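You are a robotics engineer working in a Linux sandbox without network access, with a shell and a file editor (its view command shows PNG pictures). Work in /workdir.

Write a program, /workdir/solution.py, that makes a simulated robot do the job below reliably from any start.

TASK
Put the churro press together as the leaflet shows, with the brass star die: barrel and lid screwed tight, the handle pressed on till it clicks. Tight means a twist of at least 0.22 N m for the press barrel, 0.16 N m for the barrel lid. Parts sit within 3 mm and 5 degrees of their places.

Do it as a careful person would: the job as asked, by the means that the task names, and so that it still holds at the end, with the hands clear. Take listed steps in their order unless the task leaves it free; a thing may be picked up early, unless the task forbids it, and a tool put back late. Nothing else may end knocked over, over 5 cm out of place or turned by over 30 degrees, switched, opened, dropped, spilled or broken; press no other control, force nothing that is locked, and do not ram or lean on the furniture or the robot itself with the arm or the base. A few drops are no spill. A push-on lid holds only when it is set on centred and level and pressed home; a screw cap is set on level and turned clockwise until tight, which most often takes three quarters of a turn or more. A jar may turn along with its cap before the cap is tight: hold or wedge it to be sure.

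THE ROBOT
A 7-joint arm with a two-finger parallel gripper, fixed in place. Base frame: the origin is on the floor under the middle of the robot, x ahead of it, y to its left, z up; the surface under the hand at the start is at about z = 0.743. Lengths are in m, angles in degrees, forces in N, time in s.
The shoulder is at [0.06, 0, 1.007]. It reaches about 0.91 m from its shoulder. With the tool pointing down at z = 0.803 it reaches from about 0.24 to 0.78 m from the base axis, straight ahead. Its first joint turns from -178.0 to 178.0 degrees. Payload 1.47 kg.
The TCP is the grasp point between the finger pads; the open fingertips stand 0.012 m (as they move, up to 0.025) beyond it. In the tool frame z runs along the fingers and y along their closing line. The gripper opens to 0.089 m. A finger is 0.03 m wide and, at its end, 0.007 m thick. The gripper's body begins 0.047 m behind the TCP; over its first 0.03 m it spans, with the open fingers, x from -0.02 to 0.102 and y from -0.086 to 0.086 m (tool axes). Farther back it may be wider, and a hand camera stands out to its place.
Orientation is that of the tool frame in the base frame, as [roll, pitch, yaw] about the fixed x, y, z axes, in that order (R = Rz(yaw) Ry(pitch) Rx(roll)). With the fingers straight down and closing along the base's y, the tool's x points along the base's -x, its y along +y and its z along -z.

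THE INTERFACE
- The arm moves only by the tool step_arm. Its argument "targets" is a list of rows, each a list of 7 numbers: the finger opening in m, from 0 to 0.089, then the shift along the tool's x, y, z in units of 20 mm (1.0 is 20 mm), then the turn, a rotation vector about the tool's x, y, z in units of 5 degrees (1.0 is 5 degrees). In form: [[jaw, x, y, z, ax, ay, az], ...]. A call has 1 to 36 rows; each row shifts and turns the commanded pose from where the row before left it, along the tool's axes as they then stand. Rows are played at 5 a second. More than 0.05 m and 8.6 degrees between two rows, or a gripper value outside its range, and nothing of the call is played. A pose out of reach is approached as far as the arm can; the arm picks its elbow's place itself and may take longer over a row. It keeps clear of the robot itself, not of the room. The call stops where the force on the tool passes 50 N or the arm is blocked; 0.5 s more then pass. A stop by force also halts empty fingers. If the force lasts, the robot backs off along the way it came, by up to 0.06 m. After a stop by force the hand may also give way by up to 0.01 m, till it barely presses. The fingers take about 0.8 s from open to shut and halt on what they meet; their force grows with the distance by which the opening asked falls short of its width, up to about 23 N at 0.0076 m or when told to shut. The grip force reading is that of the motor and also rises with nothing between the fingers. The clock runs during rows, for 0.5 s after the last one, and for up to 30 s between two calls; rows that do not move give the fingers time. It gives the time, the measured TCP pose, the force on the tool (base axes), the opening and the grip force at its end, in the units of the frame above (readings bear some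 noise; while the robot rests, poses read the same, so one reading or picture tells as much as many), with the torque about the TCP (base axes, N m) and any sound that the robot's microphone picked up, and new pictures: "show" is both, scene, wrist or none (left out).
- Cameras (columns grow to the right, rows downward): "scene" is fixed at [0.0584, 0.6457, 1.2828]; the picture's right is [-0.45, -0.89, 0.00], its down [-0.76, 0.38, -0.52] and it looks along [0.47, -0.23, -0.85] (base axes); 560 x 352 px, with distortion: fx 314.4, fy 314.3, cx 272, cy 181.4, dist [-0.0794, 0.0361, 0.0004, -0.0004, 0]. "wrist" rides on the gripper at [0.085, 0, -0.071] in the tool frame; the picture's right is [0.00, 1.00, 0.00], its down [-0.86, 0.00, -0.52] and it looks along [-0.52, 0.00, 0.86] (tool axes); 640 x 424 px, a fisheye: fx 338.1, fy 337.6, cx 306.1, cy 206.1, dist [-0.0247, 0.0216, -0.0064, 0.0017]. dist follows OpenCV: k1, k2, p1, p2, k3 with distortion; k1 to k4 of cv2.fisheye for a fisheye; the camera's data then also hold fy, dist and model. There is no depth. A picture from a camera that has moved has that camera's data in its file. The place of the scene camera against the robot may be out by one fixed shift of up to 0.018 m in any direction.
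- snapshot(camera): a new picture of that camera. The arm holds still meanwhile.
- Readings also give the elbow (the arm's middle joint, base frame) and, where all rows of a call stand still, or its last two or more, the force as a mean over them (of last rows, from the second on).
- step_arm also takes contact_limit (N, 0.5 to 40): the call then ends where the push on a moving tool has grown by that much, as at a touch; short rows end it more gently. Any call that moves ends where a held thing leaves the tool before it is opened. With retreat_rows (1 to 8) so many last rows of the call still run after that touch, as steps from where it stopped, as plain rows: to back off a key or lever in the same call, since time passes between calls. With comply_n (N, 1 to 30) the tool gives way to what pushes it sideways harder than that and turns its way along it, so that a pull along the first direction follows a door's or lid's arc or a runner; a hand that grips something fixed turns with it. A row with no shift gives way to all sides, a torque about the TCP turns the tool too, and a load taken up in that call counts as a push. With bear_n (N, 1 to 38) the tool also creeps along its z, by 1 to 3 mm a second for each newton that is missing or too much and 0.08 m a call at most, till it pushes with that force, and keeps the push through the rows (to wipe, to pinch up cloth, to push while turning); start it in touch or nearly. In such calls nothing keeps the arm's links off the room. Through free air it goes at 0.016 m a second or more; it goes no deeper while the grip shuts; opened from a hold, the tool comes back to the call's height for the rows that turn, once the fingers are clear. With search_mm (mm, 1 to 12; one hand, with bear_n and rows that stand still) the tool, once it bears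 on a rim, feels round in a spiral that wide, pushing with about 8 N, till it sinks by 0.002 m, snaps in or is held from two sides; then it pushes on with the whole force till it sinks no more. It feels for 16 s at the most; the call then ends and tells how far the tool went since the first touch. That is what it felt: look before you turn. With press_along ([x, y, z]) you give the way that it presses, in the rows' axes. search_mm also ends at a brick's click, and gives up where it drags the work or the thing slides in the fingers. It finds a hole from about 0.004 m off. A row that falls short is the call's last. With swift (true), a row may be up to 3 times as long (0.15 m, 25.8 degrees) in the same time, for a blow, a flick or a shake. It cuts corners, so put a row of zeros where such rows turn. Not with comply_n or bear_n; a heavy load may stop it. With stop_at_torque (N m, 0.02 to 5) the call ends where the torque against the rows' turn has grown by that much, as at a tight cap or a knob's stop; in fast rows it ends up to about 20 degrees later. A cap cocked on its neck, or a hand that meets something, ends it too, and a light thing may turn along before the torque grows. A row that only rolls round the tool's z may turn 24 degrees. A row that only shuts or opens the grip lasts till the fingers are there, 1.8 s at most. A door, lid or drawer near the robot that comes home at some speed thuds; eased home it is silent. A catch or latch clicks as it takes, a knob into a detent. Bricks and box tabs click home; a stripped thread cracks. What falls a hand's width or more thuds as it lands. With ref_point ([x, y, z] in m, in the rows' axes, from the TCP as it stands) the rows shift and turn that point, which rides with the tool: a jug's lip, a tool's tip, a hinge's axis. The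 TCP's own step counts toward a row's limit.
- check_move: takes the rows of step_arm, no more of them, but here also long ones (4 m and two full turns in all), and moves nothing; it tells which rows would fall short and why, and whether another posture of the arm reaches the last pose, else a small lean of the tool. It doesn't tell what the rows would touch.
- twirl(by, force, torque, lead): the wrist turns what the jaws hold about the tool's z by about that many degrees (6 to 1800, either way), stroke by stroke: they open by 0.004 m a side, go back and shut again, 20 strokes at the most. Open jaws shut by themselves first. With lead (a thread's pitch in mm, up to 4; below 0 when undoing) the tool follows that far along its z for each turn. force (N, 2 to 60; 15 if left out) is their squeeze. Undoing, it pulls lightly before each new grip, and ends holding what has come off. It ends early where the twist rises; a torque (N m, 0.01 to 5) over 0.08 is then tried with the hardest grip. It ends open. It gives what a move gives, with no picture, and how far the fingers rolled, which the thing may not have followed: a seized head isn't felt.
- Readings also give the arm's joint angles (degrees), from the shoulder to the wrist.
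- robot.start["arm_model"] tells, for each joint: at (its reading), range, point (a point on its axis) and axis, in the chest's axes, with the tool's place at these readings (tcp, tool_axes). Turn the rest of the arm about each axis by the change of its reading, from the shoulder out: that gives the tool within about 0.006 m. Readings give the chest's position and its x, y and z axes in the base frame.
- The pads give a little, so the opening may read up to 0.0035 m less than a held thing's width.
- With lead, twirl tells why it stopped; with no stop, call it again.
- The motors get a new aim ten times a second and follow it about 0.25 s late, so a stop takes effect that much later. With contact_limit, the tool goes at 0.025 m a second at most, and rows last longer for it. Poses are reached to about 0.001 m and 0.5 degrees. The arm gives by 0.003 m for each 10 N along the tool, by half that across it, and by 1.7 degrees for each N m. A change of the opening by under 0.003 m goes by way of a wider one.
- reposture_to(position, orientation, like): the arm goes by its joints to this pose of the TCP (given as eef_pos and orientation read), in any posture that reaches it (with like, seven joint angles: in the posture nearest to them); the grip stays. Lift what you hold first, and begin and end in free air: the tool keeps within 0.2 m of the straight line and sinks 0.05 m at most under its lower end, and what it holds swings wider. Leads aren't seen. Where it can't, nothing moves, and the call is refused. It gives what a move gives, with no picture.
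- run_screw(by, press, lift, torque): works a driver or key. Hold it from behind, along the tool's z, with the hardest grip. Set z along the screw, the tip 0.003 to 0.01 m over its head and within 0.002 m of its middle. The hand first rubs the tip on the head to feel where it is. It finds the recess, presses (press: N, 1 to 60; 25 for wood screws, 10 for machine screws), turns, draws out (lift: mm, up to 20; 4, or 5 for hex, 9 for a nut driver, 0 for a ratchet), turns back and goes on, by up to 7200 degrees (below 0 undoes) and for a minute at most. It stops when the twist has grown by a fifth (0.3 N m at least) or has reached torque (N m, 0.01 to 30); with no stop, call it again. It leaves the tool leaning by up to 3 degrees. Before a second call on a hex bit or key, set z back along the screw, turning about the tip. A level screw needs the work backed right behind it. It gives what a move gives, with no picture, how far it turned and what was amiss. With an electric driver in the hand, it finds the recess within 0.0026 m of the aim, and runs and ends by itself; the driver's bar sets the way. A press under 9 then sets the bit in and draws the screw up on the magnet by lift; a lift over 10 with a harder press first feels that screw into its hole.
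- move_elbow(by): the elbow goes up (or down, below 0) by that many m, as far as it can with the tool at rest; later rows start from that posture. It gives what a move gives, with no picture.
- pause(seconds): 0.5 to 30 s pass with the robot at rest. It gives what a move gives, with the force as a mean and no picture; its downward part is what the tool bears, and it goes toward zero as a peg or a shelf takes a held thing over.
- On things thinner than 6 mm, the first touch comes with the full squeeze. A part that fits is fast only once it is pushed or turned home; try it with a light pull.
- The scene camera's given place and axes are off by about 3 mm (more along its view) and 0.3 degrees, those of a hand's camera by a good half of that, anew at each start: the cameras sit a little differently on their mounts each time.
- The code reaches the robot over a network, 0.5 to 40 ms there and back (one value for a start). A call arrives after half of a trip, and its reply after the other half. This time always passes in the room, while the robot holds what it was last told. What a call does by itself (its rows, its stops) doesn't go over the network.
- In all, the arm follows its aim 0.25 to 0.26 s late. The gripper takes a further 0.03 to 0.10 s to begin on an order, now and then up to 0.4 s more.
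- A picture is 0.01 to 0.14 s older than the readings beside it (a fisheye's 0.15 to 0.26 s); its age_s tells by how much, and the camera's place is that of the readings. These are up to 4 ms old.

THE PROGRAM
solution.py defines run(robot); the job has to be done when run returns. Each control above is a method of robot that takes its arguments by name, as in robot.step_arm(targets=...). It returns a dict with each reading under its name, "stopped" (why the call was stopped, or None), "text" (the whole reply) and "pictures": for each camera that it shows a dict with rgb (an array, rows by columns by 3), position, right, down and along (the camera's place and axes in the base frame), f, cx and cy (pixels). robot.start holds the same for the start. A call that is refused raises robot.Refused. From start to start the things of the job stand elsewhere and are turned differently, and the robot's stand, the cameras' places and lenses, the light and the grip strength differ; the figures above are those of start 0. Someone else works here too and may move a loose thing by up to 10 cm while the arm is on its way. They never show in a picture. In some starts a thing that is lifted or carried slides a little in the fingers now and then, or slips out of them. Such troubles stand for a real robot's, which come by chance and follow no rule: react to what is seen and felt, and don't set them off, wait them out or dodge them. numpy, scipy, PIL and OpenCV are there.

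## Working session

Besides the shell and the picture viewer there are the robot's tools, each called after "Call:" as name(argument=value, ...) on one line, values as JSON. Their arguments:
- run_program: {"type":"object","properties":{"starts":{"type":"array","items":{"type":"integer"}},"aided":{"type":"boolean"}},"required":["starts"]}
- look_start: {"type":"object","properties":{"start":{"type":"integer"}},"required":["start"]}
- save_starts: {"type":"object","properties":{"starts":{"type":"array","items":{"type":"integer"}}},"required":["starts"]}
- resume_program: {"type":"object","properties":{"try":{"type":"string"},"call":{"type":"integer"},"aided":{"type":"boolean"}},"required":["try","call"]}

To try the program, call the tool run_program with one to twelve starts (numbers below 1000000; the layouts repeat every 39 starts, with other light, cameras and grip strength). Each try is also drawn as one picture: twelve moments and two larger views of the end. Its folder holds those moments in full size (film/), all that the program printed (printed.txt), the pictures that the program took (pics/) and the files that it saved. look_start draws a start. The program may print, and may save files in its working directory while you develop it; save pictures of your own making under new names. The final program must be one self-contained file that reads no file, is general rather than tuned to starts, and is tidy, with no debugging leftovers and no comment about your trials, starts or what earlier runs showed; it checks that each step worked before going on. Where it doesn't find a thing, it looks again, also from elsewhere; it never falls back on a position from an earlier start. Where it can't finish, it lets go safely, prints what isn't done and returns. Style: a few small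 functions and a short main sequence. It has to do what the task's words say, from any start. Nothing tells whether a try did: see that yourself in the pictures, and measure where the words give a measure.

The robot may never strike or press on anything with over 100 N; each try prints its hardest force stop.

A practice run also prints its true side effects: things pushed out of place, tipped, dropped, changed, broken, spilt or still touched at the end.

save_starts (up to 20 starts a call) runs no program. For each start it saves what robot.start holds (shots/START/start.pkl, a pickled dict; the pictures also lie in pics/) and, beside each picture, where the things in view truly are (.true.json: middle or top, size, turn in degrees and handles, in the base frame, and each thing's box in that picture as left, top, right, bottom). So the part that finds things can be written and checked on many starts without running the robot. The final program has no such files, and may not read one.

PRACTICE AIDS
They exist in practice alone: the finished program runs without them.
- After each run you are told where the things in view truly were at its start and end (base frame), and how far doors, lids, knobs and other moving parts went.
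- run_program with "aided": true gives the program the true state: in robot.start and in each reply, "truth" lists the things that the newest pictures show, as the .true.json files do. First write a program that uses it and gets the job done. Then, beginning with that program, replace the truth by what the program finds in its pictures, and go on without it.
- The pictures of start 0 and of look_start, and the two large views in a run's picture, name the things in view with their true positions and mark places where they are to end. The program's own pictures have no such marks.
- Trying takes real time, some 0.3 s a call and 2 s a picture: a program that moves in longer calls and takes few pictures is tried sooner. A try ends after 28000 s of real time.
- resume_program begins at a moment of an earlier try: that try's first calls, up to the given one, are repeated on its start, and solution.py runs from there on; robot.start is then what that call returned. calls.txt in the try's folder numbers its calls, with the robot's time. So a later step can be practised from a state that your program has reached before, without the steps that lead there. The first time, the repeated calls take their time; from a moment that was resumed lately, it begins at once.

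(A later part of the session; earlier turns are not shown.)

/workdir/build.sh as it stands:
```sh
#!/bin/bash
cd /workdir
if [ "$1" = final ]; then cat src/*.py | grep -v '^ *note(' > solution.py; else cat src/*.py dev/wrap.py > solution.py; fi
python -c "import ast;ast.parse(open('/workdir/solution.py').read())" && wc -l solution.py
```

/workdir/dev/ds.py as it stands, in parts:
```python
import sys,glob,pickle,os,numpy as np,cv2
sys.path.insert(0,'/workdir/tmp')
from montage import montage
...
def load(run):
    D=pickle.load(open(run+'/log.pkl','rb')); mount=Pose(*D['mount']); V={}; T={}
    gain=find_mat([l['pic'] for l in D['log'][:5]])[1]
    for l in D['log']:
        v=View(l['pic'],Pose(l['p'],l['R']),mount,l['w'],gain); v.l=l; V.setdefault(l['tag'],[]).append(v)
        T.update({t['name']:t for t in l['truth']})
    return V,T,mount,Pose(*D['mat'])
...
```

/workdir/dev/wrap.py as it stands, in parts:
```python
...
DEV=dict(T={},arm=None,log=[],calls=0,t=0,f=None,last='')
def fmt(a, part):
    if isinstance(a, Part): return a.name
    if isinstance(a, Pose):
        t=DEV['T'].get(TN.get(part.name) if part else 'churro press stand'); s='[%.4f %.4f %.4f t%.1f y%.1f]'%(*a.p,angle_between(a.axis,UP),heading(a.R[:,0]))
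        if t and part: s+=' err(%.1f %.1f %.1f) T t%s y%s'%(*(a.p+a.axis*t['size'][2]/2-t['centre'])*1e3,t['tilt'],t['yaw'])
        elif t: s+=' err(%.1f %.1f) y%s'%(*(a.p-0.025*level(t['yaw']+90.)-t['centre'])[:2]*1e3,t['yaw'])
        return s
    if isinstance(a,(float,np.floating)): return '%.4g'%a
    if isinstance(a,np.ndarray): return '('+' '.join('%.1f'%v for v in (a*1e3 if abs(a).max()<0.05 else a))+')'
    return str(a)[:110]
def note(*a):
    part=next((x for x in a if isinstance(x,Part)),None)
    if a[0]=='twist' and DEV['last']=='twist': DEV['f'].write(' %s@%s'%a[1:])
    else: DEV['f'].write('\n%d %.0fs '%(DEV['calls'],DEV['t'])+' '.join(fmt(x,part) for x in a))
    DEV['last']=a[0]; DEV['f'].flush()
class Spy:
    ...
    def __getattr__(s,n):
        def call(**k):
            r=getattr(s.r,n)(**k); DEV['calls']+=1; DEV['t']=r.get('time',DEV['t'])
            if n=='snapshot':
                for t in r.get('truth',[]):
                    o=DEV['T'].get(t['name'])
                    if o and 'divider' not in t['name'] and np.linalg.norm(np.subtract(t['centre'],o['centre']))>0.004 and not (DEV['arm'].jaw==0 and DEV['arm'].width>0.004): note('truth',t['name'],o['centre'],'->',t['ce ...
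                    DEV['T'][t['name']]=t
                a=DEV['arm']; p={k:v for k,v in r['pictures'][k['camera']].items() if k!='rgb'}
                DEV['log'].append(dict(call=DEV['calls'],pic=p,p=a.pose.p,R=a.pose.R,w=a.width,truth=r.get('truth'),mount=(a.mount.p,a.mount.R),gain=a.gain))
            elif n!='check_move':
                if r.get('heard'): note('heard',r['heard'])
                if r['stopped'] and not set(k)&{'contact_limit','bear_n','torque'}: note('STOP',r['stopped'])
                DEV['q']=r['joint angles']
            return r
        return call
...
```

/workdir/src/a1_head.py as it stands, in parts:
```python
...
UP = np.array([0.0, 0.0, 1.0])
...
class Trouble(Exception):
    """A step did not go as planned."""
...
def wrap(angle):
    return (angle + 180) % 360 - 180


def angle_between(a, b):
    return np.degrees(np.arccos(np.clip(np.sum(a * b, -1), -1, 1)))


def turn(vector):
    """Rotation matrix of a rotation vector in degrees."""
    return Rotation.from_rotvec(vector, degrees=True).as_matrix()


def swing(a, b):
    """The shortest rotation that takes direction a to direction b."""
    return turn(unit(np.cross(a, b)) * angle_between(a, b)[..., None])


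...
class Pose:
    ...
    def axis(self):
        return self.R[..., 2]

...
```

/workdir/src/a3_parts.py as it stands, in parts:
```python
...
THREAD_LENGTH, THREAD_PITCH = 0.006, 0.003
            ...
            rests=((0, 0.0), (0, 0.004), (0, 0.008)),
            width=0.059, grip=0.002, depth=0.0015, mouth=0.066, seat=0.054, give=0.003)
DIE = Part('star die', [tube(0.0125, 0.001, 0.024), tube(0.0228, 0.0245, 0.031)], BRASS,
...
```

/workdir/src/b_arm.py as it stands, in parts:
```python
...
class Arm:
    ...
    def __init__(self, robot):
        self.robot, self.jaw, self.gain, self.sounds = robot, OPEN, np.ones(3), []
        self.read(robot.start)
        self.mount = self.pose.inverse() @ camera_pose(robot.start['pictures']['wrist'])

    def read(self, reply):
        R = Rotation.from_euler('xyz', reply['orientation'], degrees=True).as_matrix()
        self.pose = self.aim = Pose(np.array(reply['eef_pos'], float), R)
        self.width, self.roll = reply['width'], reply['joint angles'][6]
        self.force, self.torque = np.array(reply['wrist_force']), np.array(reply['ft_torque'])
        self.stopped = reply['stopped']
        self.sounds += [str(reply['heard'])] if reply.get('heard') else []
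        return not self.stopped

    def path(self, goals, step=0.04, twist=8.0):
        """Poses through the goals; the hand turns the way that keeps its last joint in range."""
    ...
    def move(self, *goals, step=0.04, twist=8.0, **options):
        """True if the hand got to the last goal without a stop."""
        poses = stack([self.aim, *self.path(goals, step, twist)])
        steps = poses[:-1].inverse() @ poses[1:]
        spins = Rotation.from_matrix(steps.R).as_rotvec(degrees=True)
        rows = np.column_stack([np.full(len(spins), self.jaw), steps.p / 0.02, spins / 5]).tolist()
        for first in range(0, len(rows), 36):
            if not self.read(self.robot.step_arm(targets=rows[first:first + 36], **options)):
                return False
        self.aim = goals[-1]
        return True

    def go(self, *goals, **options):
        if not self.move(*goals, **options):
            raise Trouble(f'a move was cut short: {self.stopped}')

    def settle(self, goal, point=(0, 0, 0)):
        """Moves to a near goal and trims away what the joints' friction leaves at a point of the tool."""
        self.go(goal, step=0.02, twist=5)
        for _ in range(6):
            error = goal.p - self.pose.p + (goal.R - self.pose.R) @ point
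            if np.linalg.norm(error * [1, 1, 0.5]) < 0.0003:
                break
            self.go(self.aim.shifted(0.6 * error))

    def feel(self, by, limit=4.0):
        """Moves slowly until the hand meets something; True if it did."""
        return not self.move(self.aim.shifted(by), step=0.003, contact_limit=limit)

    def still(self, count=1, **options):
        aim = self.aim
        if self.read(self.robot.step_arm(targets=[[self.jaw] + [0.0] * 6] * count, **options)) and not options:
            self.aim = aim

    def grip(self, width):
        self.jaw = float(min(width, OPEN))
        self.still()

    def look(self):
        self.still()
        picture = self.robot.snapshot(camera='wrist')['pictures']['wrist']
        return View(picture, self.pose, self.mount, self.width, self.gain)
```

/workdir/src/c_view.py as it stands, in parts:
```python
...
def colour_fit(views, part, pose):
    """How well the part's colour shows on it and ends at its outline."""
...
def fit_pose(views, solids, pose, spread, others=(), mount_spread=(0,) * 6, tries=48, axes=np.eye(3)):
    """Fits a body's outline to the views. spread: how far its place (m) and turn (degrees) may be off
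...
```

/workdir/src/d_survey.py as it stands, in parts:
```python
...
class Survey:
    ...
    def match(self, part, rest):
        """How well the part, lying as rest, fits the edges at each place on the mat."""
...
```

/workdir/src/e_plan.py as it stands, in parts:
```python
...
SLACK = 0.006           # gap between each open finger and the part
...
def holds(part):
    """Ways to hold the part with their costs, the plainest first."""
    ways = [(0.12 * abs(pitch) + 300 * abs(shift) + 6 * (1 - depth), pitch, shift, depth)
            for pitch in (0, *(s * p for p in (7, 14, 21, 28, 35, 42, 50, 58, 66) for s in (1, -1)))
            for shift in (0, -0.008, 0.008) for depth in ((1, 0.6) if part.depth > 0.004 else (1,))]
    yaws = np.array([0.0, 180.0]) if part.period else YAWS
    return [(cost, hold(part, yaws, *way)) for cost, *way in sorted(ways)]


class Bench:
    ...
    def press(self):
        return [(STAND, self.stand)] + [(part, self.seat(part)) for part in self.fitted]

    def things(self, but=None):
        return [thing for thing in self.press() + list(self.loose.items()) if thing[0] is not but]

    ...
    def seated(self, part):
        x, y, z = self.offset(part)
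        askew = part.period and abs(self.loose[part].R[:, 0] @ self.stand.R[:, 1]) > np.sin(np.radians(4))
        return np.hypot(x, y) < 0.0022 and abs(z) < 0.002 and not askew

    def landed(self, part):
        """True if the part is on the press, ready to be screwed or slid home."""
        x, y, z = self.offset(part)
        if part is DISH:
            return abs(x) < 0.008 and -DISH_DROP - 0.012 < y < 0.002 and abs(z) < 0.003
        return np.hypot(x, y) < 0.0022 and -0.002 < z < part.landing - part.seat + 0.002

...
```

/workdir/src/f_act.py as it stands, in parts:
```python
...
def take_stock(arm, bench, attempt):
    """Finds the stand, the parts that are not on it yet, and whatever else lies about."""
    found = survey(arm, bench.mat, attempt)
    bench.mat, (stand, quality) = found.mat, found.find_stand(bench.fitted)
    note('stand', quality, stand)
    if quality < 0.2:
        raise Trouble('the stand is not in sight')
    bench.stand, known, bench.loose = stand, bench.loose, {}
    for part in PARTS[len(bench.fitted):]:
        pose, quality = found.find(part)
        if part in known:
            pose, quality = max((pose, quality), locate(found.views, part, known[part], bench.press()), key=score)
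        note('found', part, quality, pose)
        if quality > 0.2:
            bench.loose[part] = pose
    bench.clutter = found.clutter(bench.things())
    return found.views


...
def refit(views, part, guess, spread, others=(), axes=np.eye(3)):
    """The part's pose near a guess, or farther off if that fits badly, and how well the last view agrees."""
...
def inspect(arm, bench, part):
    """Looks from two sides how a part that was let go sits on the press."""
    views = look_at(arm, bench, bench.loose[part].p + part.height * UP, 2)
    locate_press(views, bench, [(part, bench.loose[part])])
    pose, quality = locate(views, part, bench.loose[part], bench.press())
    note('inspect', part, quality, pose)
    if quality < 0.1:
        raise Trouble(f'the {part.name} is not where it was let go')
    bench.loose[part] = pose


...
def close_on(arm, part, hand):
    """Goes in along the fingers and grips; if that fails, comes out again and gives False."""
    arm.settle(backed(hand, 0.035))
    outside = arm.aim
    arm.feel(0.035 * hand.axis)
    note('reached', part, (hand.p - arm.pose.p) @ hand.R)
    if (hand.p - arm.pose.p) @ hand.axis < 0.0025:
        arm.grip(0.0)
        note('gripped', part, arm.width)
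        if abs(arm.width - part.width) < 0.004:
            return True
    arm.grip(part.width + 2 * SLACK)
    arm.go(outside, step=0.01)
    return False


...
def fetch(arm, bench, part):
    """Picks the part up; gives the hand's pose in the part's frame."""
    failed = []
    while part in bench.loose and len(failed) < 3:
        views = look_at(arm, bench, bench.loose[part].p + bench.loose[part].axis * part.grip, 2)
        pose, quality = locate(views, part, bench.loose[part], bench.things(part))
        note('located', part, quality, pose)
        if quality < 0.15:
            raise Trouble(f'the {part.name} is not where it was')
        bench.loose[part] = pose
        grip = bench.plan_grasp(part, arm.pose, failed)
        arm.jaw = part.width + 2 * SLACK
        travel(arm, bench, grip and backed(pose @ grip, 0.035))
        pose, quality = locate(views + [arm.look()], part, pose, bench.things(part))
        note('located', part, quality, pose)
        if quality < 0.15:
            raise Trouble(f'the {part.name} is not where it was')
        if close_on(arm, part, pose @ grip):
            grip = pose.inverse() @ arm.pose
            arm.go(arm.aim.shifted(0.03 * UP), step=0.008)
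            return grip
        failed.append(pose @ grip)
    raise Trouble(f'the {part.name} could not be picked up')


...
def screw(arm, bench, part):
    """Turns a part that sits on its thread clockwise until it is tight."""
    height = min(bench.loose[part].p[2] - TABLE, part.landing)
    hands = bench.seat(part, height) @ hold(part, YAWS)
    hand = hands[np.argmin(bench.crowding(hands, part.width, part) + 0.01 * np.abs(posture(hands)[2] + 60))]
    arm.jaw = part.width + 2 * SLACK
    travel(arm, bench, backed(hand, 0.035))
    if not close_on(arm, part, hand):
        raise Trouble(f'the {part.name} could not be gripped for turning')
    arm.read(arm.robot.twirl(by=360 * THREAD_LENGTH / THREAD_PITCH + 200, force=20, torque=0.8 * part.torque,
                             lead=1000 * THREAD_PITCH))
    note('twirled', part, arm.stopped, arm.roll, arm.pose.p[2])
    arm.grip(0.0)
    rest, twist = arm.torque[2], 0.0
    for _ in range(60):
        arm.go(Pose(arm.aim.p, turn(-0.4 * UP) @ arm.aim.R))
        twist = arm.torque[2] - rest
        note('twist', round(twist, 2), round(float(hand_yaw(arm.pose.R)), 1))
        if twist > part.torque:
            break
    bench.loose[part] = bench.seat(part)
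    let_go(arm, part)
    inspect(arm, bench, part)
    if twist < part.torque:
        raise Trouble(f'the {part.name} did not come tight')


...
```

```bash
cd /workdir && cat runs/017_start0/notes.txt | tail -n +76 | grep -v SHORT | cut -c1-420 | head -34; grep -v SHORT runs/017_start30/notes.txt | grep -E 'inspect|held|press ' | cut -c1-170; python - <<'EOF'
import pickle
L=pickle.load(open('runs/017_start0/log.pkl','rb'))
T={t['name']:t for l in L for t in l['truth']}
for n in ['barrel seal','star die','press plunger','barrel lid','wooden handle','drip dish','press barrel']: print(n,T[n]['size'], [k for k in T[n] if k not in('name','centre','size','yaw','tilt')])
EOF
```

```text
143 204s inspect star die 0.355 [0.3773 0.4610 0.7844 t0.0 y43.7] err(0.3 0.0 -0.6) T t0 y115.0
149 215s located barrel 0.513 [0.2092 0.4049 0.7427 t0.0 y45.0] err(0.2 -0.1 -0.3) T t0 y-139.0
149 215s plan barrel 0 0
152 218s located barrel 0.4381 [0.2092 0.4049 0.7427 t0.0 y45.0] err(0.2 -0.1 -0.3) T t0 y-139.0
160 227s reached barrel (-1.6 0.6 -0.8)
161 228s gripped barrel 0.056
165 233s held barrel 0.5982 [0.3779 0.4597 0.8462 t0.2 y44.0] err(0.1 0.8 -0.8) T t0 y-140.0 (-0.5 -0.3 0.1)
165 233s press 0.4474 [0.3771 0.4607 0.7430 t0.0 y-46.4] err(0.1 0.4) y-46.0
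173 243s lowered barrel -0.0002787 (1.1 0.1 0.4) stopped in row 6: the force on the tool changed by as much as was asked; the commanded pose now lies on the ro
178 247s truth press barrel [0.378, 0.459, 0.902] -> [0.377, 0.461, 0.862] tilt 0
181 252s press 0.4233 [0.3768 0.4603 0.7430 t0.0 y-46.3] err(-0.2 -1.0) y-46.0
181 252s inspect barrel 0.5406 [0.3769 0.4605 0.8065 t0.0 y43.6] err(-0.1 -0.5 -0.5) T t0 y-140.0
190 266s reached barrel (0.3 0.8 0.7)
191 267s gripped barrel 0.0561
192 316s twirled barrel the twist at the wrist rose to the torque asked for 78.9 0.9059
194 318s twist 0.17 -28.6 0.16@-28.8 0.21@-29.0 0.23@-29.6 0.15@-29.8 0.3@-30.2 0.41@-30.6
205 327s truth press barrel [0.377, 0.461, 0.862] -> [0.377, 0.461, 0.856] tilt 0
208 332s press 0.3919 [0.3774 0.4609 0.7430 t0.0 y-46.5] err(0.2 -0.2) y-47.0
208 332s inspect barrel 0.531 [0.3774 0.4607 0.8004 t0.0 y-46.3] err(0.4 -0.3 -0.6) T t0 y-147.0
214 342s located plunger 0.6734 [0.1707 0.6993 0.7400 t0.0 y45.0] err(-0.3 0.3 0.0) T t0 y-155.0
214 342s plan plunger 0.9 7
217 346s located plunger 0.6752 [0.1707 0.6993 0.7401 t0.0 y45.0] err(-0.3 0.3 0.1) T t0 y-155.0
221 351s reached plunger (-0.7 0.5 -0.9)
222 352s gripped plunger 0.0098
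226 358s held plunger 0.6758 [0.3812 0.4608 0.9405 t0.2 y43.4] err(0.1 0.0 0.5) T t0 y-156.0 (0.6 -0.0 -0.4)
226 358s press 0.4104 [0.3767 0.4606 0.7430 t0.0 y-46.4] err(-0.6 -0.5) y-47.0
234 372s lowered plunger 0.001054 (0.3 0.0 0.9) None
239 376s truth press plunger [0.381, 0.461, 1.006] -> [0.377, 0.461, 0.883] tilt 0
242 382s press 0.4405 [0.3770 0.4607 0.7430 t0.0 y-46.6] err(-0.3 -0.3) y-47.0
242 382s inspect plunger 0 [0.3768 0.4614 0.8169 t0.0 y43.6] err(-0.2 0.4 -0.1) T t0 y-156.0
242 382s TROUBLE the plunger is not where it was let go
258 399s stand 0.4109 [0.3772 0.4608 0.7430 t0.0 y-46.4] err(-0.1 -0.3) y-47.0
258 399s found plunger 0.05061 [0.1570 0.3320 0.7435 t3.6 y45.0] err(-217.0 -126.1 -73.6) T t0 y-156.0
258 399s found lid 0.6678 [0.4472 0.3160 0.7433 t1.8 y45.0] err(-0.4 0.0 0.8) T t0 y5.0
25 43s press 0.5629 [0.6234 0.1849 0.7430 t0.0 y-90.1] err(-0.6 -0.1) y-90.0
48 79s held seal 0.5309 [0.6215 0.1855 0.8399 t0.6 y-0.1] err(0.5 -0.5 -0.1) T t0 y-98.0 (-0.2 0.0 -0.4)
48 79s press 0.5081 [0.6234 0.1849 0.7430 t0.0 y-90.2] err(-0.6 -0.1) y-90.0
64 96s press 0.4982 [0.6235 0.1849 0.7430 t0.0 y-90.2] err(-0.5 -0.1) y-90.0
64 96s inspect seal 0.2844 [0.6241 0.1855 0.7958 t0.0 y-0.2] err(0.1 -0.5 -1.2) T t0 y-98.0
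86 126s held star die 0.6543 [0.6227 0.1860 0.8367 t1.1 y0.0] err(-0.0 -0.0 -0.3) T t0 y123.0 (-0.6 -0.1 -0.4)
86 126s press 0.414 [0.6229 0.1850 0.7430 t0.0 y-89.8] err(-1.1 0.0) y-90.0
102 145s press 0.5226 [0.6235 0.1849 0.7430 t0.0 y-90.1] err(-0.5 -0.1) y-90.0
102 145s inspect star die 0.523 [0.6235 0.1853 0.7847 t0.0 y0.2] err(0.5 0.3 -0.3) T t0 y125.0
123 172s held barrel 0.7078 [0.6243 0.1841 0.8448 t0.5 y0.0] err(-0.3 0.3 -1.2) T t1 y-170.0 (-0.2 0.4 1.1)
123 172s press 0.4093 [0.6230 0.1849 0.7430 t0.0 y-90.1] err(-1.0 -0.1) y-90.0
136 186s truth press barrel [0.625, 0.184, 0.901] -> [0.624, 0.185, 0.862] tilt 0
139 191s press 0.5251 [0.6231 0.1851 0.7430 t0.0 y-90.0] err(-0.9 0.1) y-90.0
139 191s inspect barrel 0.5177 [0.6232 0.1852 0.8070 t0.0 y-0.1] err(-0.8 0.2 -0.0) T t0 y-170.0
173 273s truth press barrel [0.624, 0.185, 0.862] -> [0.623, 0.184, 0.856] tilt 0
176 281s press 0.4772 [0.6236 0.1844 0.7430 t0.0 y-90.5] err(0.6 -0.2) y-91.0
176 281s inspect barrel 0.5631 [0.6235 0.1843 0.8002 t0.0 y-90.0] err(0.5 0.3 -0.8) T t0 y-176.0
196 307s held plunger 0.7706 [0.6216 0.1856 0.9416 t0.2 y-0.4] err(-0.4 0.4 0.6) T t0 y-58.0 (0.4 -0.5 -0.7)
196 307s press 0.4891 [0.6233 0.1844 0.7430 t0.0 y-90.3] err(0.3 -0.1) y-91.0
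209 325s truth press plunger [0.622, 0.185, 1.007] -> [0.623, 0.185, 0.883] tilt 0
212 330s press 0.5308 [0.6233 0.1844 0.7430 t0.0 y-90.7] err(0.3 -0.2) y-91.0
212 330s inspect plunger 0 [0.6226 0.1844 0.8167 t0.0 y-0.3] err(-0.4 -0.6 -0.3) T t0 y-58.0
barrel seal [0.059, 0.059, 0.004] ['foot_top_z']
star die [0.046, 0.046, 0.032] ['foot_top_z']
press plunger [0.048, 0.048, 0.132] ['foot_top_z']
barrel lid [0.058, 0.058, 0.023] ['foot_top_z']
wooden handle [0.096, 0.022, 0.021] ['foot_top_z']
drip dish [0.058, 0.058, 0.017] ['foot_top_z']
press barrel [0.056, 0.056, 0.11] ['foot_top_z']
```

```bash
cd /workdir && cat > tmp/ed.py <<'EOF'
def sub(f, a, b, n=1):
    f='/workdir/src/'+f if '/' not in f else f
    s=open(f).read(); assert s.count(a)>=1 and (n==0 or s.count(a)==n), (f,a,s.count(a)); open(f,'w').write(s.replace(a,b))
def func(f, name, new):
    """replace a def (top level or method) by new text"""
    import re
    f='/workdir/src/'+f; L=open(f).read().split('\n')
    i=[k for k,l in enumerate(L) if re.match(r'\s*def %s\('%name,l)]; assert len(i)==1,(name,i); i=i[0]
    ind=len(L[i])-len(L[i].lstrip()); j=i+1
    while j<len(L) and (not L[j].strip() or len(L[j])-len(L[j].lstrip())>ind): j+=1
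    while not L[j-1].strip(): j-=1
    if not new:
        while j<len(L) and not L[j].strip(): j+=1
    open(f,'w').write('\n'.join(L[:i]+(new.strip('\n').split('\n') if new else [])+L[j:]))
EOF
python - <<'EOF'
import sys; sys.path.insert(0,'/workdir/tmp')
from ed import *
sub('b_arm.py',"self.pose = self.aim = Pose","self.pose = Pose")
sub('b_arm.py',"        self.aim = goals[-1]\n","")
func('b_arm.py','still','''
    def still(self, count=1, **options):
        return self.read(self.robot.step_arm(targets=[[self.jaw] + [0.0] * 6] * count, **options))

    def twist(self, count=4):
        """The mean torque about the vertical over so many readings."""
        total = 0.0
        for _ in range(count):
            self.still()
            total += self.torque[2] / count
        return total
''')
func('b_arm.py','settle','''
    def settle(self, goal, point=(0, 0, 0)):
        """Moves to a near goal and trims away what the joints' friction leaves at a point of the tool."""
        self.go(goal, step=0.02, twist=5)
        for _ in range(7):
            error = goal.p - self.pose.p + (goal.R - self.pose.R) @ point
            spin = Rotation.from_matrix(goal.R @ self.pose.R.T).as_rotvec(degrees=True)
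            if np.linalg.norm(error * [1, 1, 0.6]) < 0.0003 and np.linalg.norm(spin) < 0.5:
                break
            R = turn(0.6 * spin * (np.linalg.norm(spin) > 0.3)) @ self.pose.R
            self.go(Pose(self.pose.p + 0.6 * error - (R - self.pose.R) @ point, R))
''')
sub('b_arm.py','self.aim','self.pose',0)
sub('e_plan.py','arm.aim','arm.pose',0); sub('f_act.py','arm.aim','arm.pose',0)
sub('e_plan.py',"np.hypot(x, y) < 0.0022 and abs(z) < 0.002 and not askew","np.hypot(x, y) < 0.0022 and -0.003 < z < 0.0018 and not askew")
sub('e_plan.py',"-0.002 < z < part.landing - part.seat + 0.002","-0.003 < z < part.landing - part.seat + 0.0018")
sub('a3_parts.py',"width=0.059, grip=0.002, depth=0.0015","width=0.059, grip=0.002, depth=0.0035")
sub('e_plan.py',"for depth in ((1, 0.6) if part.depth > 0.004 else (1,))]","for depth in (1, 0.6)]")
func('f_act.py','locate','''
def locate(views, bench, part, guess):
    """The same for a part that rests somewhere; one that seems nearly upright is taken to be so."""
    spin, others = 4 if part.period or guess.axis[2] < 0.9 else 0, bench.things(part)
    pose, quality = refit(views, part, guess, (0.0025, 0.0025, 0.002, 4, 4, spin), others)
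    if angle_between(pose.axis, UP) < 2.5:
        upright = Pose(pose.p + (pose.axis - UP) * part.height / 2, swing(pose.axis, UP) @ pose.R)
        pose, _ = fit_pose(views, part.solids, upright, (0.0005, 0.0005, 0.0005, 0, 0, spin / 4), others, tries=4)
    in_press = np.linalg.norm((pose.p - bench.stand.p)[:2]) < 0.02
    return pose, quality * (1.0 if in_press else colour_fit(views[-1:], part, pose))
''')
sub('f_act.py',"locate(found.views, part, known[part], bench.press())","locate(found.views, bench, part, known[part])")
sub('f_act.py',"locate(views, part, bench.loose[part], bench.press())","locate(views, bench, part, bench.loose[part])")
sub('f_act.py',"locate(views, part, bench.loose[part], bench.things(part))","locate(views, bench, part, bench.loose[part])")
sub('f_act.py',"locate(views + [arm.look()], part, pose, bench.things(part))","locate(views + [arm.look()], bench, part, pose)")
sub('f_act.py','''    if quality < 0.1:
        raise Trouble(f'the {part.name} is not where it was let go')''','''    if quality < 0.15:
        raise Trouble(f'the {part.name} is not where it was let go')''')
sub('f_act.py','''    arm.feel(0.035 * hand.axis)
    note('reached\'''','''    if not arm.feel(0.034 * hand.axis):
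        arm.settle(hand)
    note('reached\'''')
sub('f_act.py','''    arm.grip(0.0)
    rest, twist = arm.torque[2], 0.0
    for _ in range(60):
        arm.go(Pose(arm.pose.p, turn(-0.4 * UP) @ arm.pose.R))
        twist = arm.torque[2] - rest
''','''    rest, twist = arm.twist(6), 0.0
    arm.grip(0.0)
    for _ in range(40):
        arm.go(Pose(arm.pose.p, turn(-0.7 * UP) @ arm.pose.R))
        twist = arm.twist(4 if arm.torque[2] - rest > part.torque - 0.08 else 1) - rest
''')
sub('f_act.py','''    arm.read(arm.robot.twirl(by=360 * THREAD_LENGTH / THREAD_PITCH + 200, force=20, torque=0.8 * part.torque,''','''    arm.read(arm.robot.twirl(by=360 * THREAD_LENGTH / THREAD_PITCH + 200, force=20, torque=0.8 * part.torque,''')
sub('f_act.py','''    note('twirled', part, arm.stopped, arm.roll, arm.pose.p[2])
''','''    note('twirled', part, arm.stopped, arm.roll, arm.pose.p[2], arm.width)
    arm.jaw = part.width + 2 * SLACK
''')
sub('/workdir/dev/wrap.py',"if a[0]=='twist' and DEV['last']=='twist': DEV['f'].write(' %s@%s'%a[1:])","if a[0]=='twist' and DEV['last']=='twist': DEV['f'].write(' %s@%s'%a[1:]+('/%s'%DEV['yaws'] if DEV.get('yaws') else ''))")
sub('/workdir/dev/wrap.py',"                DEV['q']=r['joint angles']\n","                DEV['q']=r['joint angles']; DEV['yaws']=','.join('%d'%t['yaw'] for t in r.get('truth',[]) if t['name'] in('press barrel','barrel lid','churro press stand') and t['centre'][2]>0.77)\n")
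sub('/workdir/dev/wrap.py',"return str(a)[:110]","return str(a).replace('stopped in row','row').replace('the force on the tool changed by as much as was asked','contact').split('; the commanded')[0][:110]")
EOF
./build.sh
```

```text
1230 solution.py
```

Call:
run_program(starts=[0,30,6,73], aided=true)

```text
start 0: the program ran to its end; ended at 813 s after 573 calls; force stops 2, the hardest at 50 N; side effects: none; picture: runs/018_start0/film.png
truly, at the start (base frame, m): churro press stand middle [0.359, 0.443, 0.776], turned -46.0 degrees; barrel seal middle [0.318, 0.302, 0.75], turned -54.0 degrees; star die middle [0.053, 0.429, 0.758], turned 117.0 degrees; press plunger middle [0.171, 0.699, 0.806], turned -155.0 degrees; drip dish middle [0.158, 0.329, 0.751], turned -65.0 degrees; press barrel middle [0.209, 0.405, 0.798], turned -139.0 degrees; barrel lid middle [0.448, 0.316, 0.754], turned 5.0 degrees; wooden handle middle [0.305, 0.194, 0.753], turned 121.0 degrees; round die middle [0.162, 0.459, 0.763], turned -45.0 degrees; scourer pack middle [-0.011, 0.59, 0.757], turned 48.0 degrees; descaler tub middle [0.068, 0.673, 0.76], turned -39.0 degrees; churro press leaflet middle [0.489, 0.707, 0.873], turned -44.0 degrees
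truly, at the end (base frame, m): churro press stand middle [0.396, 0.468, 0.776], turned -31.0 degrees; barrel seal middle [0.409, 0.49, 0.799], turned -43.0 degrees; press plunger middle [0.409, 0.489, 0.883], turned -138.0 degrees; drip dish middle [0.41, 0.49, 0.763], turned 49.0 degrees; press barrel middle [0.409, 0.49, 0.856], turned -135.0 degrees; barrel lid middle [0.409, 0.49, 0.915], turned 21.0 degrees; wooden handle middle [0.372, 0.625, 0.75], turned -30.0 degrees; round die middle [0.162, 0.459, 0.763], turned -45.0 degrees; scourer pack middle [-0.011, 0.59, 0.757], turned 48.0 degrees; descaler tub middle [0.068, 0.673, 0.76], turned -39.0 degrees; test strip pack middle [0.006, 0.735, 0.752], turned 46.0 degrees; churro press leaflet middle [0.491, 0.708, 0.873], turned -44.0 degrees
truly, parts that move: brown carton right bottom flap turns from 90 (shut) to 0 (open) degrees: -0 at the start, -0 to -0 on the way, -0 at the end; brown carton right wall turns from 90 (shut) to 0 (open) degrees: 2 at the start, 2 to 2 on the way, 2 at the end; brown carton back wall turns from 90 (shut) to 0 (open) degrees: 178 at the start, 178 to 178 on the way, 178 at the end; brown carton right top flap turns from 90 (shut) to 0 (open) degrees: -0 at the start, -0 to -0 on the way, -0 at the end
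the drip dish does not sit right
the drip dish is not where it was
a move was cut short: stopped in row 4: the force on the tool passed its limit at 50 N (the readings are from after the stop); the commanded pose is now the measured one
- arm.pose.p[2], 0) * UP)))
    ~~~~~~^^^^^^^^^^^^^^^^^^^^^^^^^^^^^^^^^^^^^^^^^^^^^^^^^^^^^^^^^^^^^^^^^^^^^^^^^^
  File "solution.py", line 364, in go
    raise Trouble(f'a move was cut short: {self.stopped}')
<run_path>.Trouble: a move was cut short: stopped in row 2: the force on the tool passed its limit at 50 N (the readings are from after the stop); the commanded pose is now the measured one

start 30: the program ran to its end; ended at 767 s after 550 calls; force stops 0; side effects: none; picture: runs/018_start30/film.png
truly, at the start (base frame, m): churro press stand middle [0.599, 0.185, 0.776], turned -90.0 degrees; barrel seal middle [0.462, -0.023, 0.745], turned -98.0 degrees; star die middle [0.331, 0.396, 0.756], turned 123.0 degrees; press plunger middle [0.543, 0.374, 0.809], turned -57.0 degrees; drip dish middle [0.342, 0.034, 0.751], turned -90.0 degrees; press barrel middle [0.639, 0.353, 0.798], turned -170.0 degrees; barrel lid middle [0.595, -0.048, 0.754], turned -140.0 degrees; wooden handle middle [0.437, 0.165, 0.753], turned -93.0 degrees; round die middle [0.439, 0.31, 0.763], turned -90.0 degrees; scourer pack middle [0.409, 0.525, 0.757], turned 3.0 degrees; descaler tub middle [0.524, 0.528, 0.76], turned -84.0 degrees; tablet pack middle [0.404, 0.615, 0.758], turned -2.0 degrees
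truly, at the end (base frame, m): churro press stand middle [0.598, 0.185, 0.776], turned -91.0 degrees; barrel seal middle [0.623, 0.183, 0.799], turned -101.0 degrees; press plunger middle [0.623, 0.183, 0.883], turned -79.0 degrees; drip dish middle [0.624, 0.184, 0.763], turned 10.0 degrees; press barrel middle [0.623, 0.184, 0.856], turned 179.0 degrees; barrel lid middle [0.623, 0.184, 0.915], turned -132.0 degrees; wooden handle middle [0.623, 0.183, 0.948], turned -110.0 degrees; round die middle [0.439, 0.31, 0.763], turned -90.0 degrees; churro press leaflet middle [0.847, 0.259, 0.873], turned -84.0 degrees; descaler tub middle [0.524, 0.528, 0.76], turned -84.0 degrees
truly, parts that move: brown carton right wall turns from 90 (shut) to 0 (open) degrees: 2 at the start, 2 to 2 on the way, 2 at the end; brown carton back bottom flap turns from 90 (shut) to 0 (open) degrees: 0 at the start, 0 to 0 on the way, 0 at the end; brown carton right top flap turns from 90 (shut) to 0 (open) degrees: -0 at the start, -0 to -0 on the way, -0 at the end
the handle does not sit right
left to do: []

start 6: the program ran to its end; ended at 208 s after 154 calls; force stops 0; side effects: none; picture: runs/018_start6/film.png
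truly, at the start (base frame, m): churro press stand middle [0.529, 0.492, 0.776], turned -32.0 degrees; barrel seal middle [0.522, 0.299, 0.753], turned -51.0 degrees; star die middle [0.212, 0.602, 0.757], turned -171.0 degrees; press plunger middle [0.341, 0.676, 0.809], turned -160.0 degrees; drip dish middle [0.427, 0.336, 0.751], turned -28.0 degrees; press barrel middle [0.355, 0.408, 0.798], turned -125.0 degrees; barrel lid middle [0.576, 0.218, 0.754], turned -68.0 degrees; wooden handle middle [0.397, 0.565, 0.753], turned 56.0 degrees
truly, at the end (base frame, m): churro press stand middle [0.544, 0.441, 0.776], turned -32.0 degrees; barrel seal middle [0.557, 0.462, 0.799], turned -58.0 degrees; star die middle [0.212, 0.602, 0.757], turned -171.0 degrees; press plunger middle [0.341, 0.676, 0.809], turned -160.0 degrees; drip dish middle [0.427, 0.336, 0.751], turned -28.0 degrees; press barrel middle [0.355, 0.408, 0.798], turned -125.0 degrees; barrel lid middle [0.576, 0.218, 0.754], turned -68.0 degrees; wooden handle middle [0.397, 0.565, 0.753], turned 56.0 degrees; round die middle [0.339, 0.494, 0.763], turned -45.0 degrees; churro press leaflet middle [0.675, 0.724, 0.873], turned -54.0 degrees; descaler tub middle [0.245, 0.709, 0.76], turned -39.0 degrees
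the press is not where it was
the press is not where it was
the star die is not where it was
the star die is not where it was
left to do: ['star die', 'barrel', 'plunger', 'lid', 'handle', 'drip dish']

start 73: the program ran to its end; ended at 156 s after 92 calls; force stops 0; side effects: none; picture: runs/018_start73/film.png
truly, at the start (base frame, m): churro press stand middle [0.442, 0.551, 0.776], turned 147.0 degrees; barrel seal middle [0.48, 0.267, 0.753], turned -45.0 degrees; star die middle [0.376, 0.245, 0.758], turned -100.0 degrees; press plunger middle [0.291, 0.321, 0.808], turned 109.0 degrees; drip dish middle [0.526, 0.376, 0.751], turned 30.0 degrees; press barrel middle [0.381, 0.406, 0.798], turned 170.0 degrees; barrel lid middle [0.688, 0.354, 0.754], turned -39.0 degrees; wooden handle middle [0.59, 0.259, 0.753], turned 124.0 degrees; round die middle [0.303, 0.459, 0.763], turned -45.0 degrees
truly, at the end (base frame, m): churro press stand middle [0.381, 0.601, 0.776], turned 145.0 degrees; barrel seal middle [0.48, 0.267, 0.753], turned -45.0 degrees; star die middle [0.376, 0.245, 0.758], turned -100.0 degrees; press plunger middle [0.291, 0.321, 0.808], turned 109.0 degrees; drip dish middle [0.526, 0.376, 0.751], turned 30.0 degrees; press barrel middle [0.381, 0.406, 0.798], turned 170.0 degrees; barrel lid middle [0.688, 0.354, 0.754], turned -39.0 degrees; wooden handle middle [0.59, 0.259, 0.753], turned 124.0 degrees; round die middle [0.303, 0.459, 0.763], turned -45.0 degrees
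the press is not where it was
the seal is not where it was
the seal is not where it was
the seal is not where it was
left to do: ['seal', 'star die', 'barrel', 'plunger', 'lid', 'handle', 'drip dish']
```

```bash
cd /workdir && grep -E 'twist|twirl|SHORT|STOP|TROUBLE|heard' runs/018_start0/notes.txt | cut -c1-330; echo; sed -n '/located handle/,$p' runs/018_start0/notes.txt | grep -v '^ ' | cut -c1-170 | head -50
```

```text
17 24s SHORT 0.004462 7.017e-15 [48.8, 23.4, 7.9, 103.7, -3.9, 53.2, 28.4] model roll 25.46 span 0.4966
20 29s SHORT 0.005005 0.245 [63.9, 24.6, -10.2, 102.5, 5.5, 53.3, 141.3] model roll 145.5 span 0.4966
70 99s SHORT 0.004602 0.2449 [32.4, 8.2, 58.2, 136.4, -10.6, 39.8, 68.5] model roll 60.74 span 0.3603
116 157s SHORT 0.004344 0.2655 [52.2, 13.4, 31.7, 114.8, -27.0, 71.8, 66.7] model roll 61.58 span 0.4476
178 268s twirled barrel the twist at the wrist rose to the torque asked for 105 0.9054 0.07
187 276s twist 0.19 -47.3 0.18@-48.2/-47,-147 0.24@-48.5/-47,-147 0.25@-49.4/-47,-147 0.19@-50.0/-47,-148 0.3@-50.7/-47,-148 0.23@-51.3/-47,-148 0.29@-52.1/-47,-149 0.39@-52.7/-47,-149
339 494s twirled lid the twist at the wrist rose to the torque asked for 60.1 0.935 0.0724
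351 504s twist 0.21 -0.3 0.16@-1.0/-47,-150,11 0.17@-1.7/-47,-150,10 0.21@-2.4/-47,-150,10 0.18@-3.1/-47,-150,9 0.2@-3.8/-47,-150,8 0.21@-4.4/-47,-150,8 0.18@-5.2/-47,-151,7 0.25@-5.7/-47,-151,6
440 603s heard snap
441 604s SHORT 0.005219 0.1 [26.1, 21.7, 36.8, 94.2, -17.2, 69.7, -61.6] model roll -70.6 span 0.5241
443 607s SHORT 0.005803 0.1 [26.2, 20.6, 37.3, 90.9, -16.2, 73.9, -62.5] model roll -70.73 span 0.5416
512 718s TROUBLE the drip dish does not sit right
513 730s heard pop, thud
513 730s SHORT 0.07646 0.2 [54.1, 71.9, 28.8, 17.0, -41.4, 53.0, -173.7] model roll -178.3 span 0.7206
523 743s SHORT 0.006704 0.248 [42.1, -38.7, 4.9, 130.3, 2.7, 71.6, 1.1] model roll 3.422 span 0.3863
526 745s SHORT 0.00632 0.3508 [39.9, -15.2, 5.7, 120.5, 1.6, 45.8, 0.3] model roll 2.933 span 0.4298
534 763s TROUBLE the drip dish is not where it was
548 777s SHORT 0.00402 0.4112 [40.8, -18.5, -3.4, 128.4, 3.8, 41.8, -10.1] model roll -10.7 span 0.3945
572 812s STOP row 4: the force on the tool passed its limit at 50 N (the readings are from after the stop)
572 812s TROUBLE a move was cut short: row 4: the force on the tool passed its limit at 50 N (the readings are from after the s
573 813s STOP row 2: the force on the tool passed its limit at 50 N (the readings are from after the stop)

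406 560s located handle 0.2942 [0.3032 0.1935 0.7432 t5.9 y121.2] err(-0.9 0.1 0.6) T t0 y121.0
406 560s plan handle 0.4 0
410 572s located handle 0.486 [0.3033 0.1934 0.7432 t6.1 y121.1] err(-0.7 -0.0 0.6) T t0 y121.0
427 587s reached handle (-0.9 -0.5 0.8)
428 588s gripped handle 0.022
432 594s held handle 0.5069 [0.3788 0.4604 0.9802 t3.2 y138.3] err(-0.7 0.0 0.7) T t0 y139.0 (1.2 0.4 -0.7)
432 594s press 0.544 [0.3766 0.4602 0.7431 t0.0 y-46.3] err(-0.7 0.2) y-47.0
440 603s heard snap
440 603s lowered handle 0.0002612 (-0.6 -0.3 1.7) None
441 604s SHORT 0.005219 0.1 [26.1, 21.7, 36.8, 94.2, -17.2, 69.7, -61.6] model roll -70.6 span 0.5241
441 604s pressed handle -0.004536 (-3.7 -3.7 12.6) ['snap']
443 607s SHORT 0.005803 0.1 [26.2, 20.6, 37.3, 90.9, -16.2, 73.9, -62.5] model roll -70.73 span 0.5416
446 609s truth wooden handle [0.38, 0.46, 0.99] -> [0.377, 0.461, 0.948] tilt 0
449 614s press 0.3755 [0.3769 0.4604 0.7431 t0.0 y-46.4] err(-0.4 0.3) y-47.0
449 614s inspect handle 0.371 [0.3777 0.4606 0.9367 t0.0 y135.4] err(0.7 -0.4 -0.8) T t0 y135.0
455 629s located drip dish 0.5965 [0.1584 0.3295 0.7428 t4.5 y45.0] err(-0.1 -0.0 0.3) T t5 y-65.0
455 629s plan drip dish 2.3 14
458 633s located drip dish 0.5311 [0.1584 0.3295 0.7429 t5.1 y45.0] err(-0.1 -0.0 0.4) T t5 y-65.0
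475 648s reached drip dish (-0.4 -0.4 0.5)
476 650s gripped drip dish 0.0575
480 656s held drip dish 0.5251 [0.3229 0.4077 0.7849 t0.4 y143.8] err(0.8 -0.4 0.4) T t1 y34.0 (-0.8 0.0 0.5)
480 656s press 0.3722 [0.3778 0.4612 0.7431 t0.0 y-46.6] err(0.5 1.2) y-47.0
489 667s lowered drip dish 0.001656 (-0.2 -0.7 0.2) row 3: contact
494 673s truth drip dish [0.322, 0.408, 0.793] -> [0.32, 0.408, 0.763] tilt 0
497 678s press 0.3468 [0.3768 0.4605 0.7431 t0.0 y-46.4] err(-0.4 0.4) y-47.0
497 678s inspect drip dish 0.6343 [0.3201 0.4078 0.7548 t0.0 y143.4] err(0.1 -0.2 0.3) T t0 y34.0
497 678s push 4.4 44
505 705s pushed 0.001412 (-0.5 -0.2 0.0) None
509 713s truth drip dish [0.32, 0.408, 0.763] -> [0.376, 0.461, 0.763] tilt 0
512 718s press 0.3253 [0.3768 0.4601 0.7431 t0.0 y-46.5] err(-0.5 0.1) y-47.0
512 718s inspect drip dish 0.3861 [0.3755 0.4609 0.7549 t0.0 y-46.4] err(-0.5 -0.1 0.4) T t0 y32.0
512 718s TROUBLE the drip dish does not sit right
513 730s heard pop, thud
513 730s SHORT 0.07646 0.2 [54.1, 71.9, 28.8, 17.0, -41.4, 53.0, -173.7] model roll -178.3 span 0.7206
516 737s truth churro press stand [0.359, 0.443, 0.776] -> [0.396, 0.468, 0.776] tilt 0
516 737s truth barrel seal [0.377, 0.461, 0.799] -> [0.409, 0.49, 0.799] tilt 0
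516 737s truth star die [0.377, 0.46, 0.801] -> [0.41, 0.49, 0.801] tilt 0
516 737s truth press plunger [0.377, 0.46, 0.883] -> [0.409, 0.489, 0.883] tilt 0
516 737s truth drip dish [0.376, 0.461, 0.763] -> [0.41, 0.49, 0.763] tilt 0
516 737s truth press barrel [0.377, 0.461, 0.856] -> [0.409, 0.49, 0.856] tilt 0
516 737s truth barrel lid [0.377, 0.461, 0.915] -> [0.409, 0.49, 0.915] tilt 0
516 737s truth wooden handle [0.377, 0.46, 0.948] -> [0.372, 0.625, 0.75] tilt 180
523 743s SHORT 0.006704 0.248 [42.1, -38.7, 4.9, 130.3, 2.7, 71.6, 1.1] model roll 3.422 span 0.3863
526 745s SHORT 0.00632 0.3508 [39.9, -15.2, 5.7, 120.5, 1.6, 45.8, 0.3] model roll 2.933 span 0.4298
528 746s stand 0.3872 [0.4094 0.4893 0.7430 t0.0 y-30.8] err(0.5 -0.1) y-31.0
528 746s found drip dish 0.2397 [0.1566 0.4565 0.7440 t9.2 y45.3] err(-254.6 -32.8 -10.6) T t0 y49.0
534 763s located drip dish 0.02489 [0.1544 0.4527 0.7446 t3.6 y44.9] err(-256.1 -37.2 -9.9) T t0 y49.0
534 763s TROUBLE the drip dish is not where it was
548 777s SHORT 0.00402 0.4112 [40.8, -18.5, -3.4, 128.4, 3.8, 41.8, -10.1] model roll -10.7 span 0.3945
550 778s stand 0.4248 [0.4093 0.4894 0.7430 t0.0 y-30.7] err(0.4 -0.1) y-31.0
```

```bash
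cd /workdir && for s in 6 73; do grep -v found runs/018_start$s/notes.txt | cut -c1-170 | head -24; done; grep -E 'twist|SHORT|STOP' runs/018_start30/notes.txt | cut -c1-300;  grep handle runs/018_start30/notes.txt | cut -c1-170
```

```text
1 3s SHORT 0.07519 0.245 [173.2, -57.6, -130.7, 20.2, -42.5, 108.1, -170.7] model roll -178.6 span 0.7167
16 19s stand 0.4734 [0.5438 0.5144 0.7430 t0.0 y-32.0] err(1.5 1.2) y-32.0
19 28s truth churro press stand [0.529, 0.492, 0.776] -> [0.544, 0.444, 0.776] tilt 0
25 40s calibrated 0.2203 [0.5434 0.5150 0.7430 t0.0 y-32.0] err(-13.9 52.8) y-32.0
25 40s press 0.02588 [0.5432 0.5151 0.7430 t0.0 y-31.6] err(-14.1 52.9) y-32.0
25 40s TROUBLE the press is not where it was
41 63s stand 0.5059 [0.5593 0.4643 0.7430 t0.0 y-32.3] err(2.1 2.1) y-32.0
47 80s located seal 0.167 [0.5231 0.2999 0.7480 t0.0 y45.0] err(1.1 0.9 -3.0) T t0 y-51.0
47 80s plan seal 2.5 0
50 85s located seal 0.4755 [0.5219 0.2991 0.7466 t0.0 y45.0] err(-0.1 0.1 -4.4) T t0 y-51.0
62 97s reached seal (0.7 0.2 0.3)
63 99s gripped seal 0.0586
67 103s held seal 0.5144 [0.5586 0.4656 0.8395 t2.2 y47.7] err(-0.3 0.5 -4.5) T t0 y-58.0 (0.9 0.3 -0.5)
67 103s press 0.3176 [0.5555 0.4634 0.7430 t0.0 y-32.2] err(-1.8 1.2) y-32.0
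73 111s lowered seal 0.002788 (0.2 -0.1 0.1) row 7: contact
78 115s truth barrel seal [0.559, 0.465, 0.846] -> [0.557, 0.462, 0.799] tilt 0
81 124s press 0.06803 [0.5552 0.4640 0.7430 t0.0 y-32.1] err(-2.0 1.8) y-32.0
81 124s TROUBLE the press is not where it was
97 142s stand 0.5016 [0.5592 0.4644 0.7430 t0.0 y-32.4] err(2.0 2.2) y-32.0
98 151s SHORT 0.3367 14.61 [175.3, -40.4, -89.2, 87.1, -48.9, 82.6, 48.0] model roll 46.5 span 0.5563
101 153s SHORT 0.3377 83.93 [175.3, -40.4, -89.1, 86.9, -48.8, 82.7, 47.4] model roll -43.5 span 0.5563
103 154s located star die 0.1065 [0.2207 0.6015 0.7529 t61.7 y128.9] err(0.5 10.9 3.5) T t66 y-171.0
103 154s TROUBLE the star die is not where it was

8 10s SHORT 0.004213 0.3593 [18.6, -7.2, 27.4, 113.3, 3.9, 49.0, -0.6] model roll 3.714 span 0.4553
16 17s stand 0.4482 [0.4277 0.5332 0.7430 t0.0 y147.2] err(-0.7 3.2) y147.0
17 26s SHORT 0.0061 0.3743 [42.0, 41.6, 18.9, 76.2, -13.6, 64.3, 32.1] model roll 25.41 span 0.5809
19 27s truth churro press stand [0.442, 0.551, 0.776] -> [0.381, 0.601, 0.776] tilt 0
25 41s calibrated 0.2467 [0.4300 0.5351 0.7429 t0.0 y147.0] err(63.4 -45.4) y145.0
25 41s press 0.08243 [0.4300 0.5343 0.7429 t0.0 y145.8] err(63.4 -46.2) y145.0
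25 41s TROUBLE the press is not where it was
30 56s SHORT 0.004207 0.2888 [58.2, 12.4, 11.0, 88.3, -16.6, 53.8, 29.8] model roll 28.78 span 0.5434
33 59s SHORT 0.00559 0.3013 [48.6, -9.9, 4.7, 111.9, -3.6, 54.1, 9.9] model roll 10.25 span 0.4685
41 66s stand 0.4982 [0.3685 0.5862 0.7430 t0.0 y145.5] err(1.9 5.6) y145.0
42 77s SHORT 0.004791 0.245 [44.3, 19.3, -11.5, 120.2, 6.0, 41.0, -0.8] model roll 2.858 span 0.4291
47 83s located seal 0.0333 [0.4817 0.2704 0.7498 t0.0 y45.0] err(1.7 3.4 -1.2) T t0 y-45.0
47 83s TROUBLE the seal is not where it was
52 93s SHORT 0.004191 0.313 [85.7, 2.5, -24.4, 106.4, -9.6, 43.8, 21.8] model roll 22.6 span 0.4862
63 103s stand 0.4879 [0.3684 0.5860 0.7430 t0.0 y145.5] err(1.7 5.5) y145.0
69 119s located seal 0.03079 [0.4792 0.2705 0.7493 t0.0 y45.0] err(-0.8 3.5 -1.7) T t0 y-45.0
69 119s TROUBLE the seal is not where it was
71 125s SHORT 0.004159 0.2324 [160.9, 24.8, -109.4, 100.8, 22.2, 71.6, 4.1] model roll 25.03 span 0.5015
85 137s stand 0.4893 [0.3686 0.5861 0.7430 t0.0 y145.4] err(1.9 5.6) y145.0
91 154s located seal 0.02363 [0.4814 0.2701 0.7495 t0.0 y45.0] err(1.4 3.1 -1.5) T t0 y-45.0
91 154s TROUBLE the seal is not where it was
92 156s end cpu 34.74
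173 266s twirled barrel the twist at the wrist rose to the torque asked for 86.2 0.9059 0.0704
182 274s twist 0.02 -71.2 -0.02@-71.7/-91,-173 0.02@-72.3/-91,-174 0.08@-73.4/-91,-174 0.05@-73.9/-91,-174 0.06@-74.5/-91,-174 0.15@-75.1/-91,-175 0.13@-76.1/-91,-175 0.13@-76.4/-91,-175 0.08@-77.2/-91,-176 0.1@-78.0/-91,-177 0.13@-78.8/-91,-177 0.18@-79.0/-91,-177 0.24@-79.9/-91,-178 0.24@-80.6/-91
383 526s twirled lid the twist at the wrist rose to the torque asked for 51.4 0.9345 0.0722
395 536s twist 0.23 -33 0.18@-33.7/-91,179,-130 0.22@-34.4/-91,179,-131 0.24@-35.1/-91,179,-131 0.24@-35.8/-91,179,-132
464 610s SHORT 0.008515 0.5111 [13.3, 23.9, 5.7, 86.4, -1.9, 69.2, 110.5] model roll 108.8 span 0.5513
466 613s SHORT 0.007965 0.1 [13.5, 23.2, 5.7, 83.0, -1.7, 73.3, 110.5] model roll 109 span 0.5666
547 756s SHORT 0.0052 0.3152 [78.4, 41.8, -67.2, 134.6, -48.9, -22.9, -65.0] model roll -45.91 span 0.3879
16 18s found handle 0.5057 [0.4387 0.1683 0.7424 t6.4 y87.5] err(2.9 3.1 -0.2) T t0 y-93.0
429 572s located handle 0.4746 [0.4356 0.1652 0.7425 t6.3 y87.2] err(-0.2 0.1 -0.1) T t0 y-93.0
429 572s plan handle 0.3 0
432 577s located handle 0.3082 [0.4356 0.1654 0.7425 t6.1 y87.0] err(-0.3 0.2 -0.0) T t0 y-93.0
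449 592s reached handle (-0.5 -0.3 0.2)
450 593s gripped handle 0.022
454 598s held handle 0.5472 [0.6238 0.1851 0.9818 t0.5 y89.1] err(-0.3 0.2 0.3) T t1 y-91.0 (0.1 -0.1 -1.8)
463 609s lowered handle -0.0001265 (-0.8 0.5 -1.5) row 7: contact
464 610s pressed handle -0.001628 (-4.9 -2.9 10.8) ['snap']
469 615s truth wooden handle [0.624, 0.185, 0.992] -> [0.623, 0.184, 0.948] tilt 0
472 623s inspect handle 0.4938 [0.6246 0.1843 0.9358 t5.9 y88.9] err(0.5 0.3 -1.7) T t0 y-91.0
472 623s TROUBLE the handle does not sit right
488 644s found handle 0.4583 [0.6236 0.1838 0.9368 t0.0 y88.9] err(0.6 -0.2 -0.7) T t0 y-91.0
```

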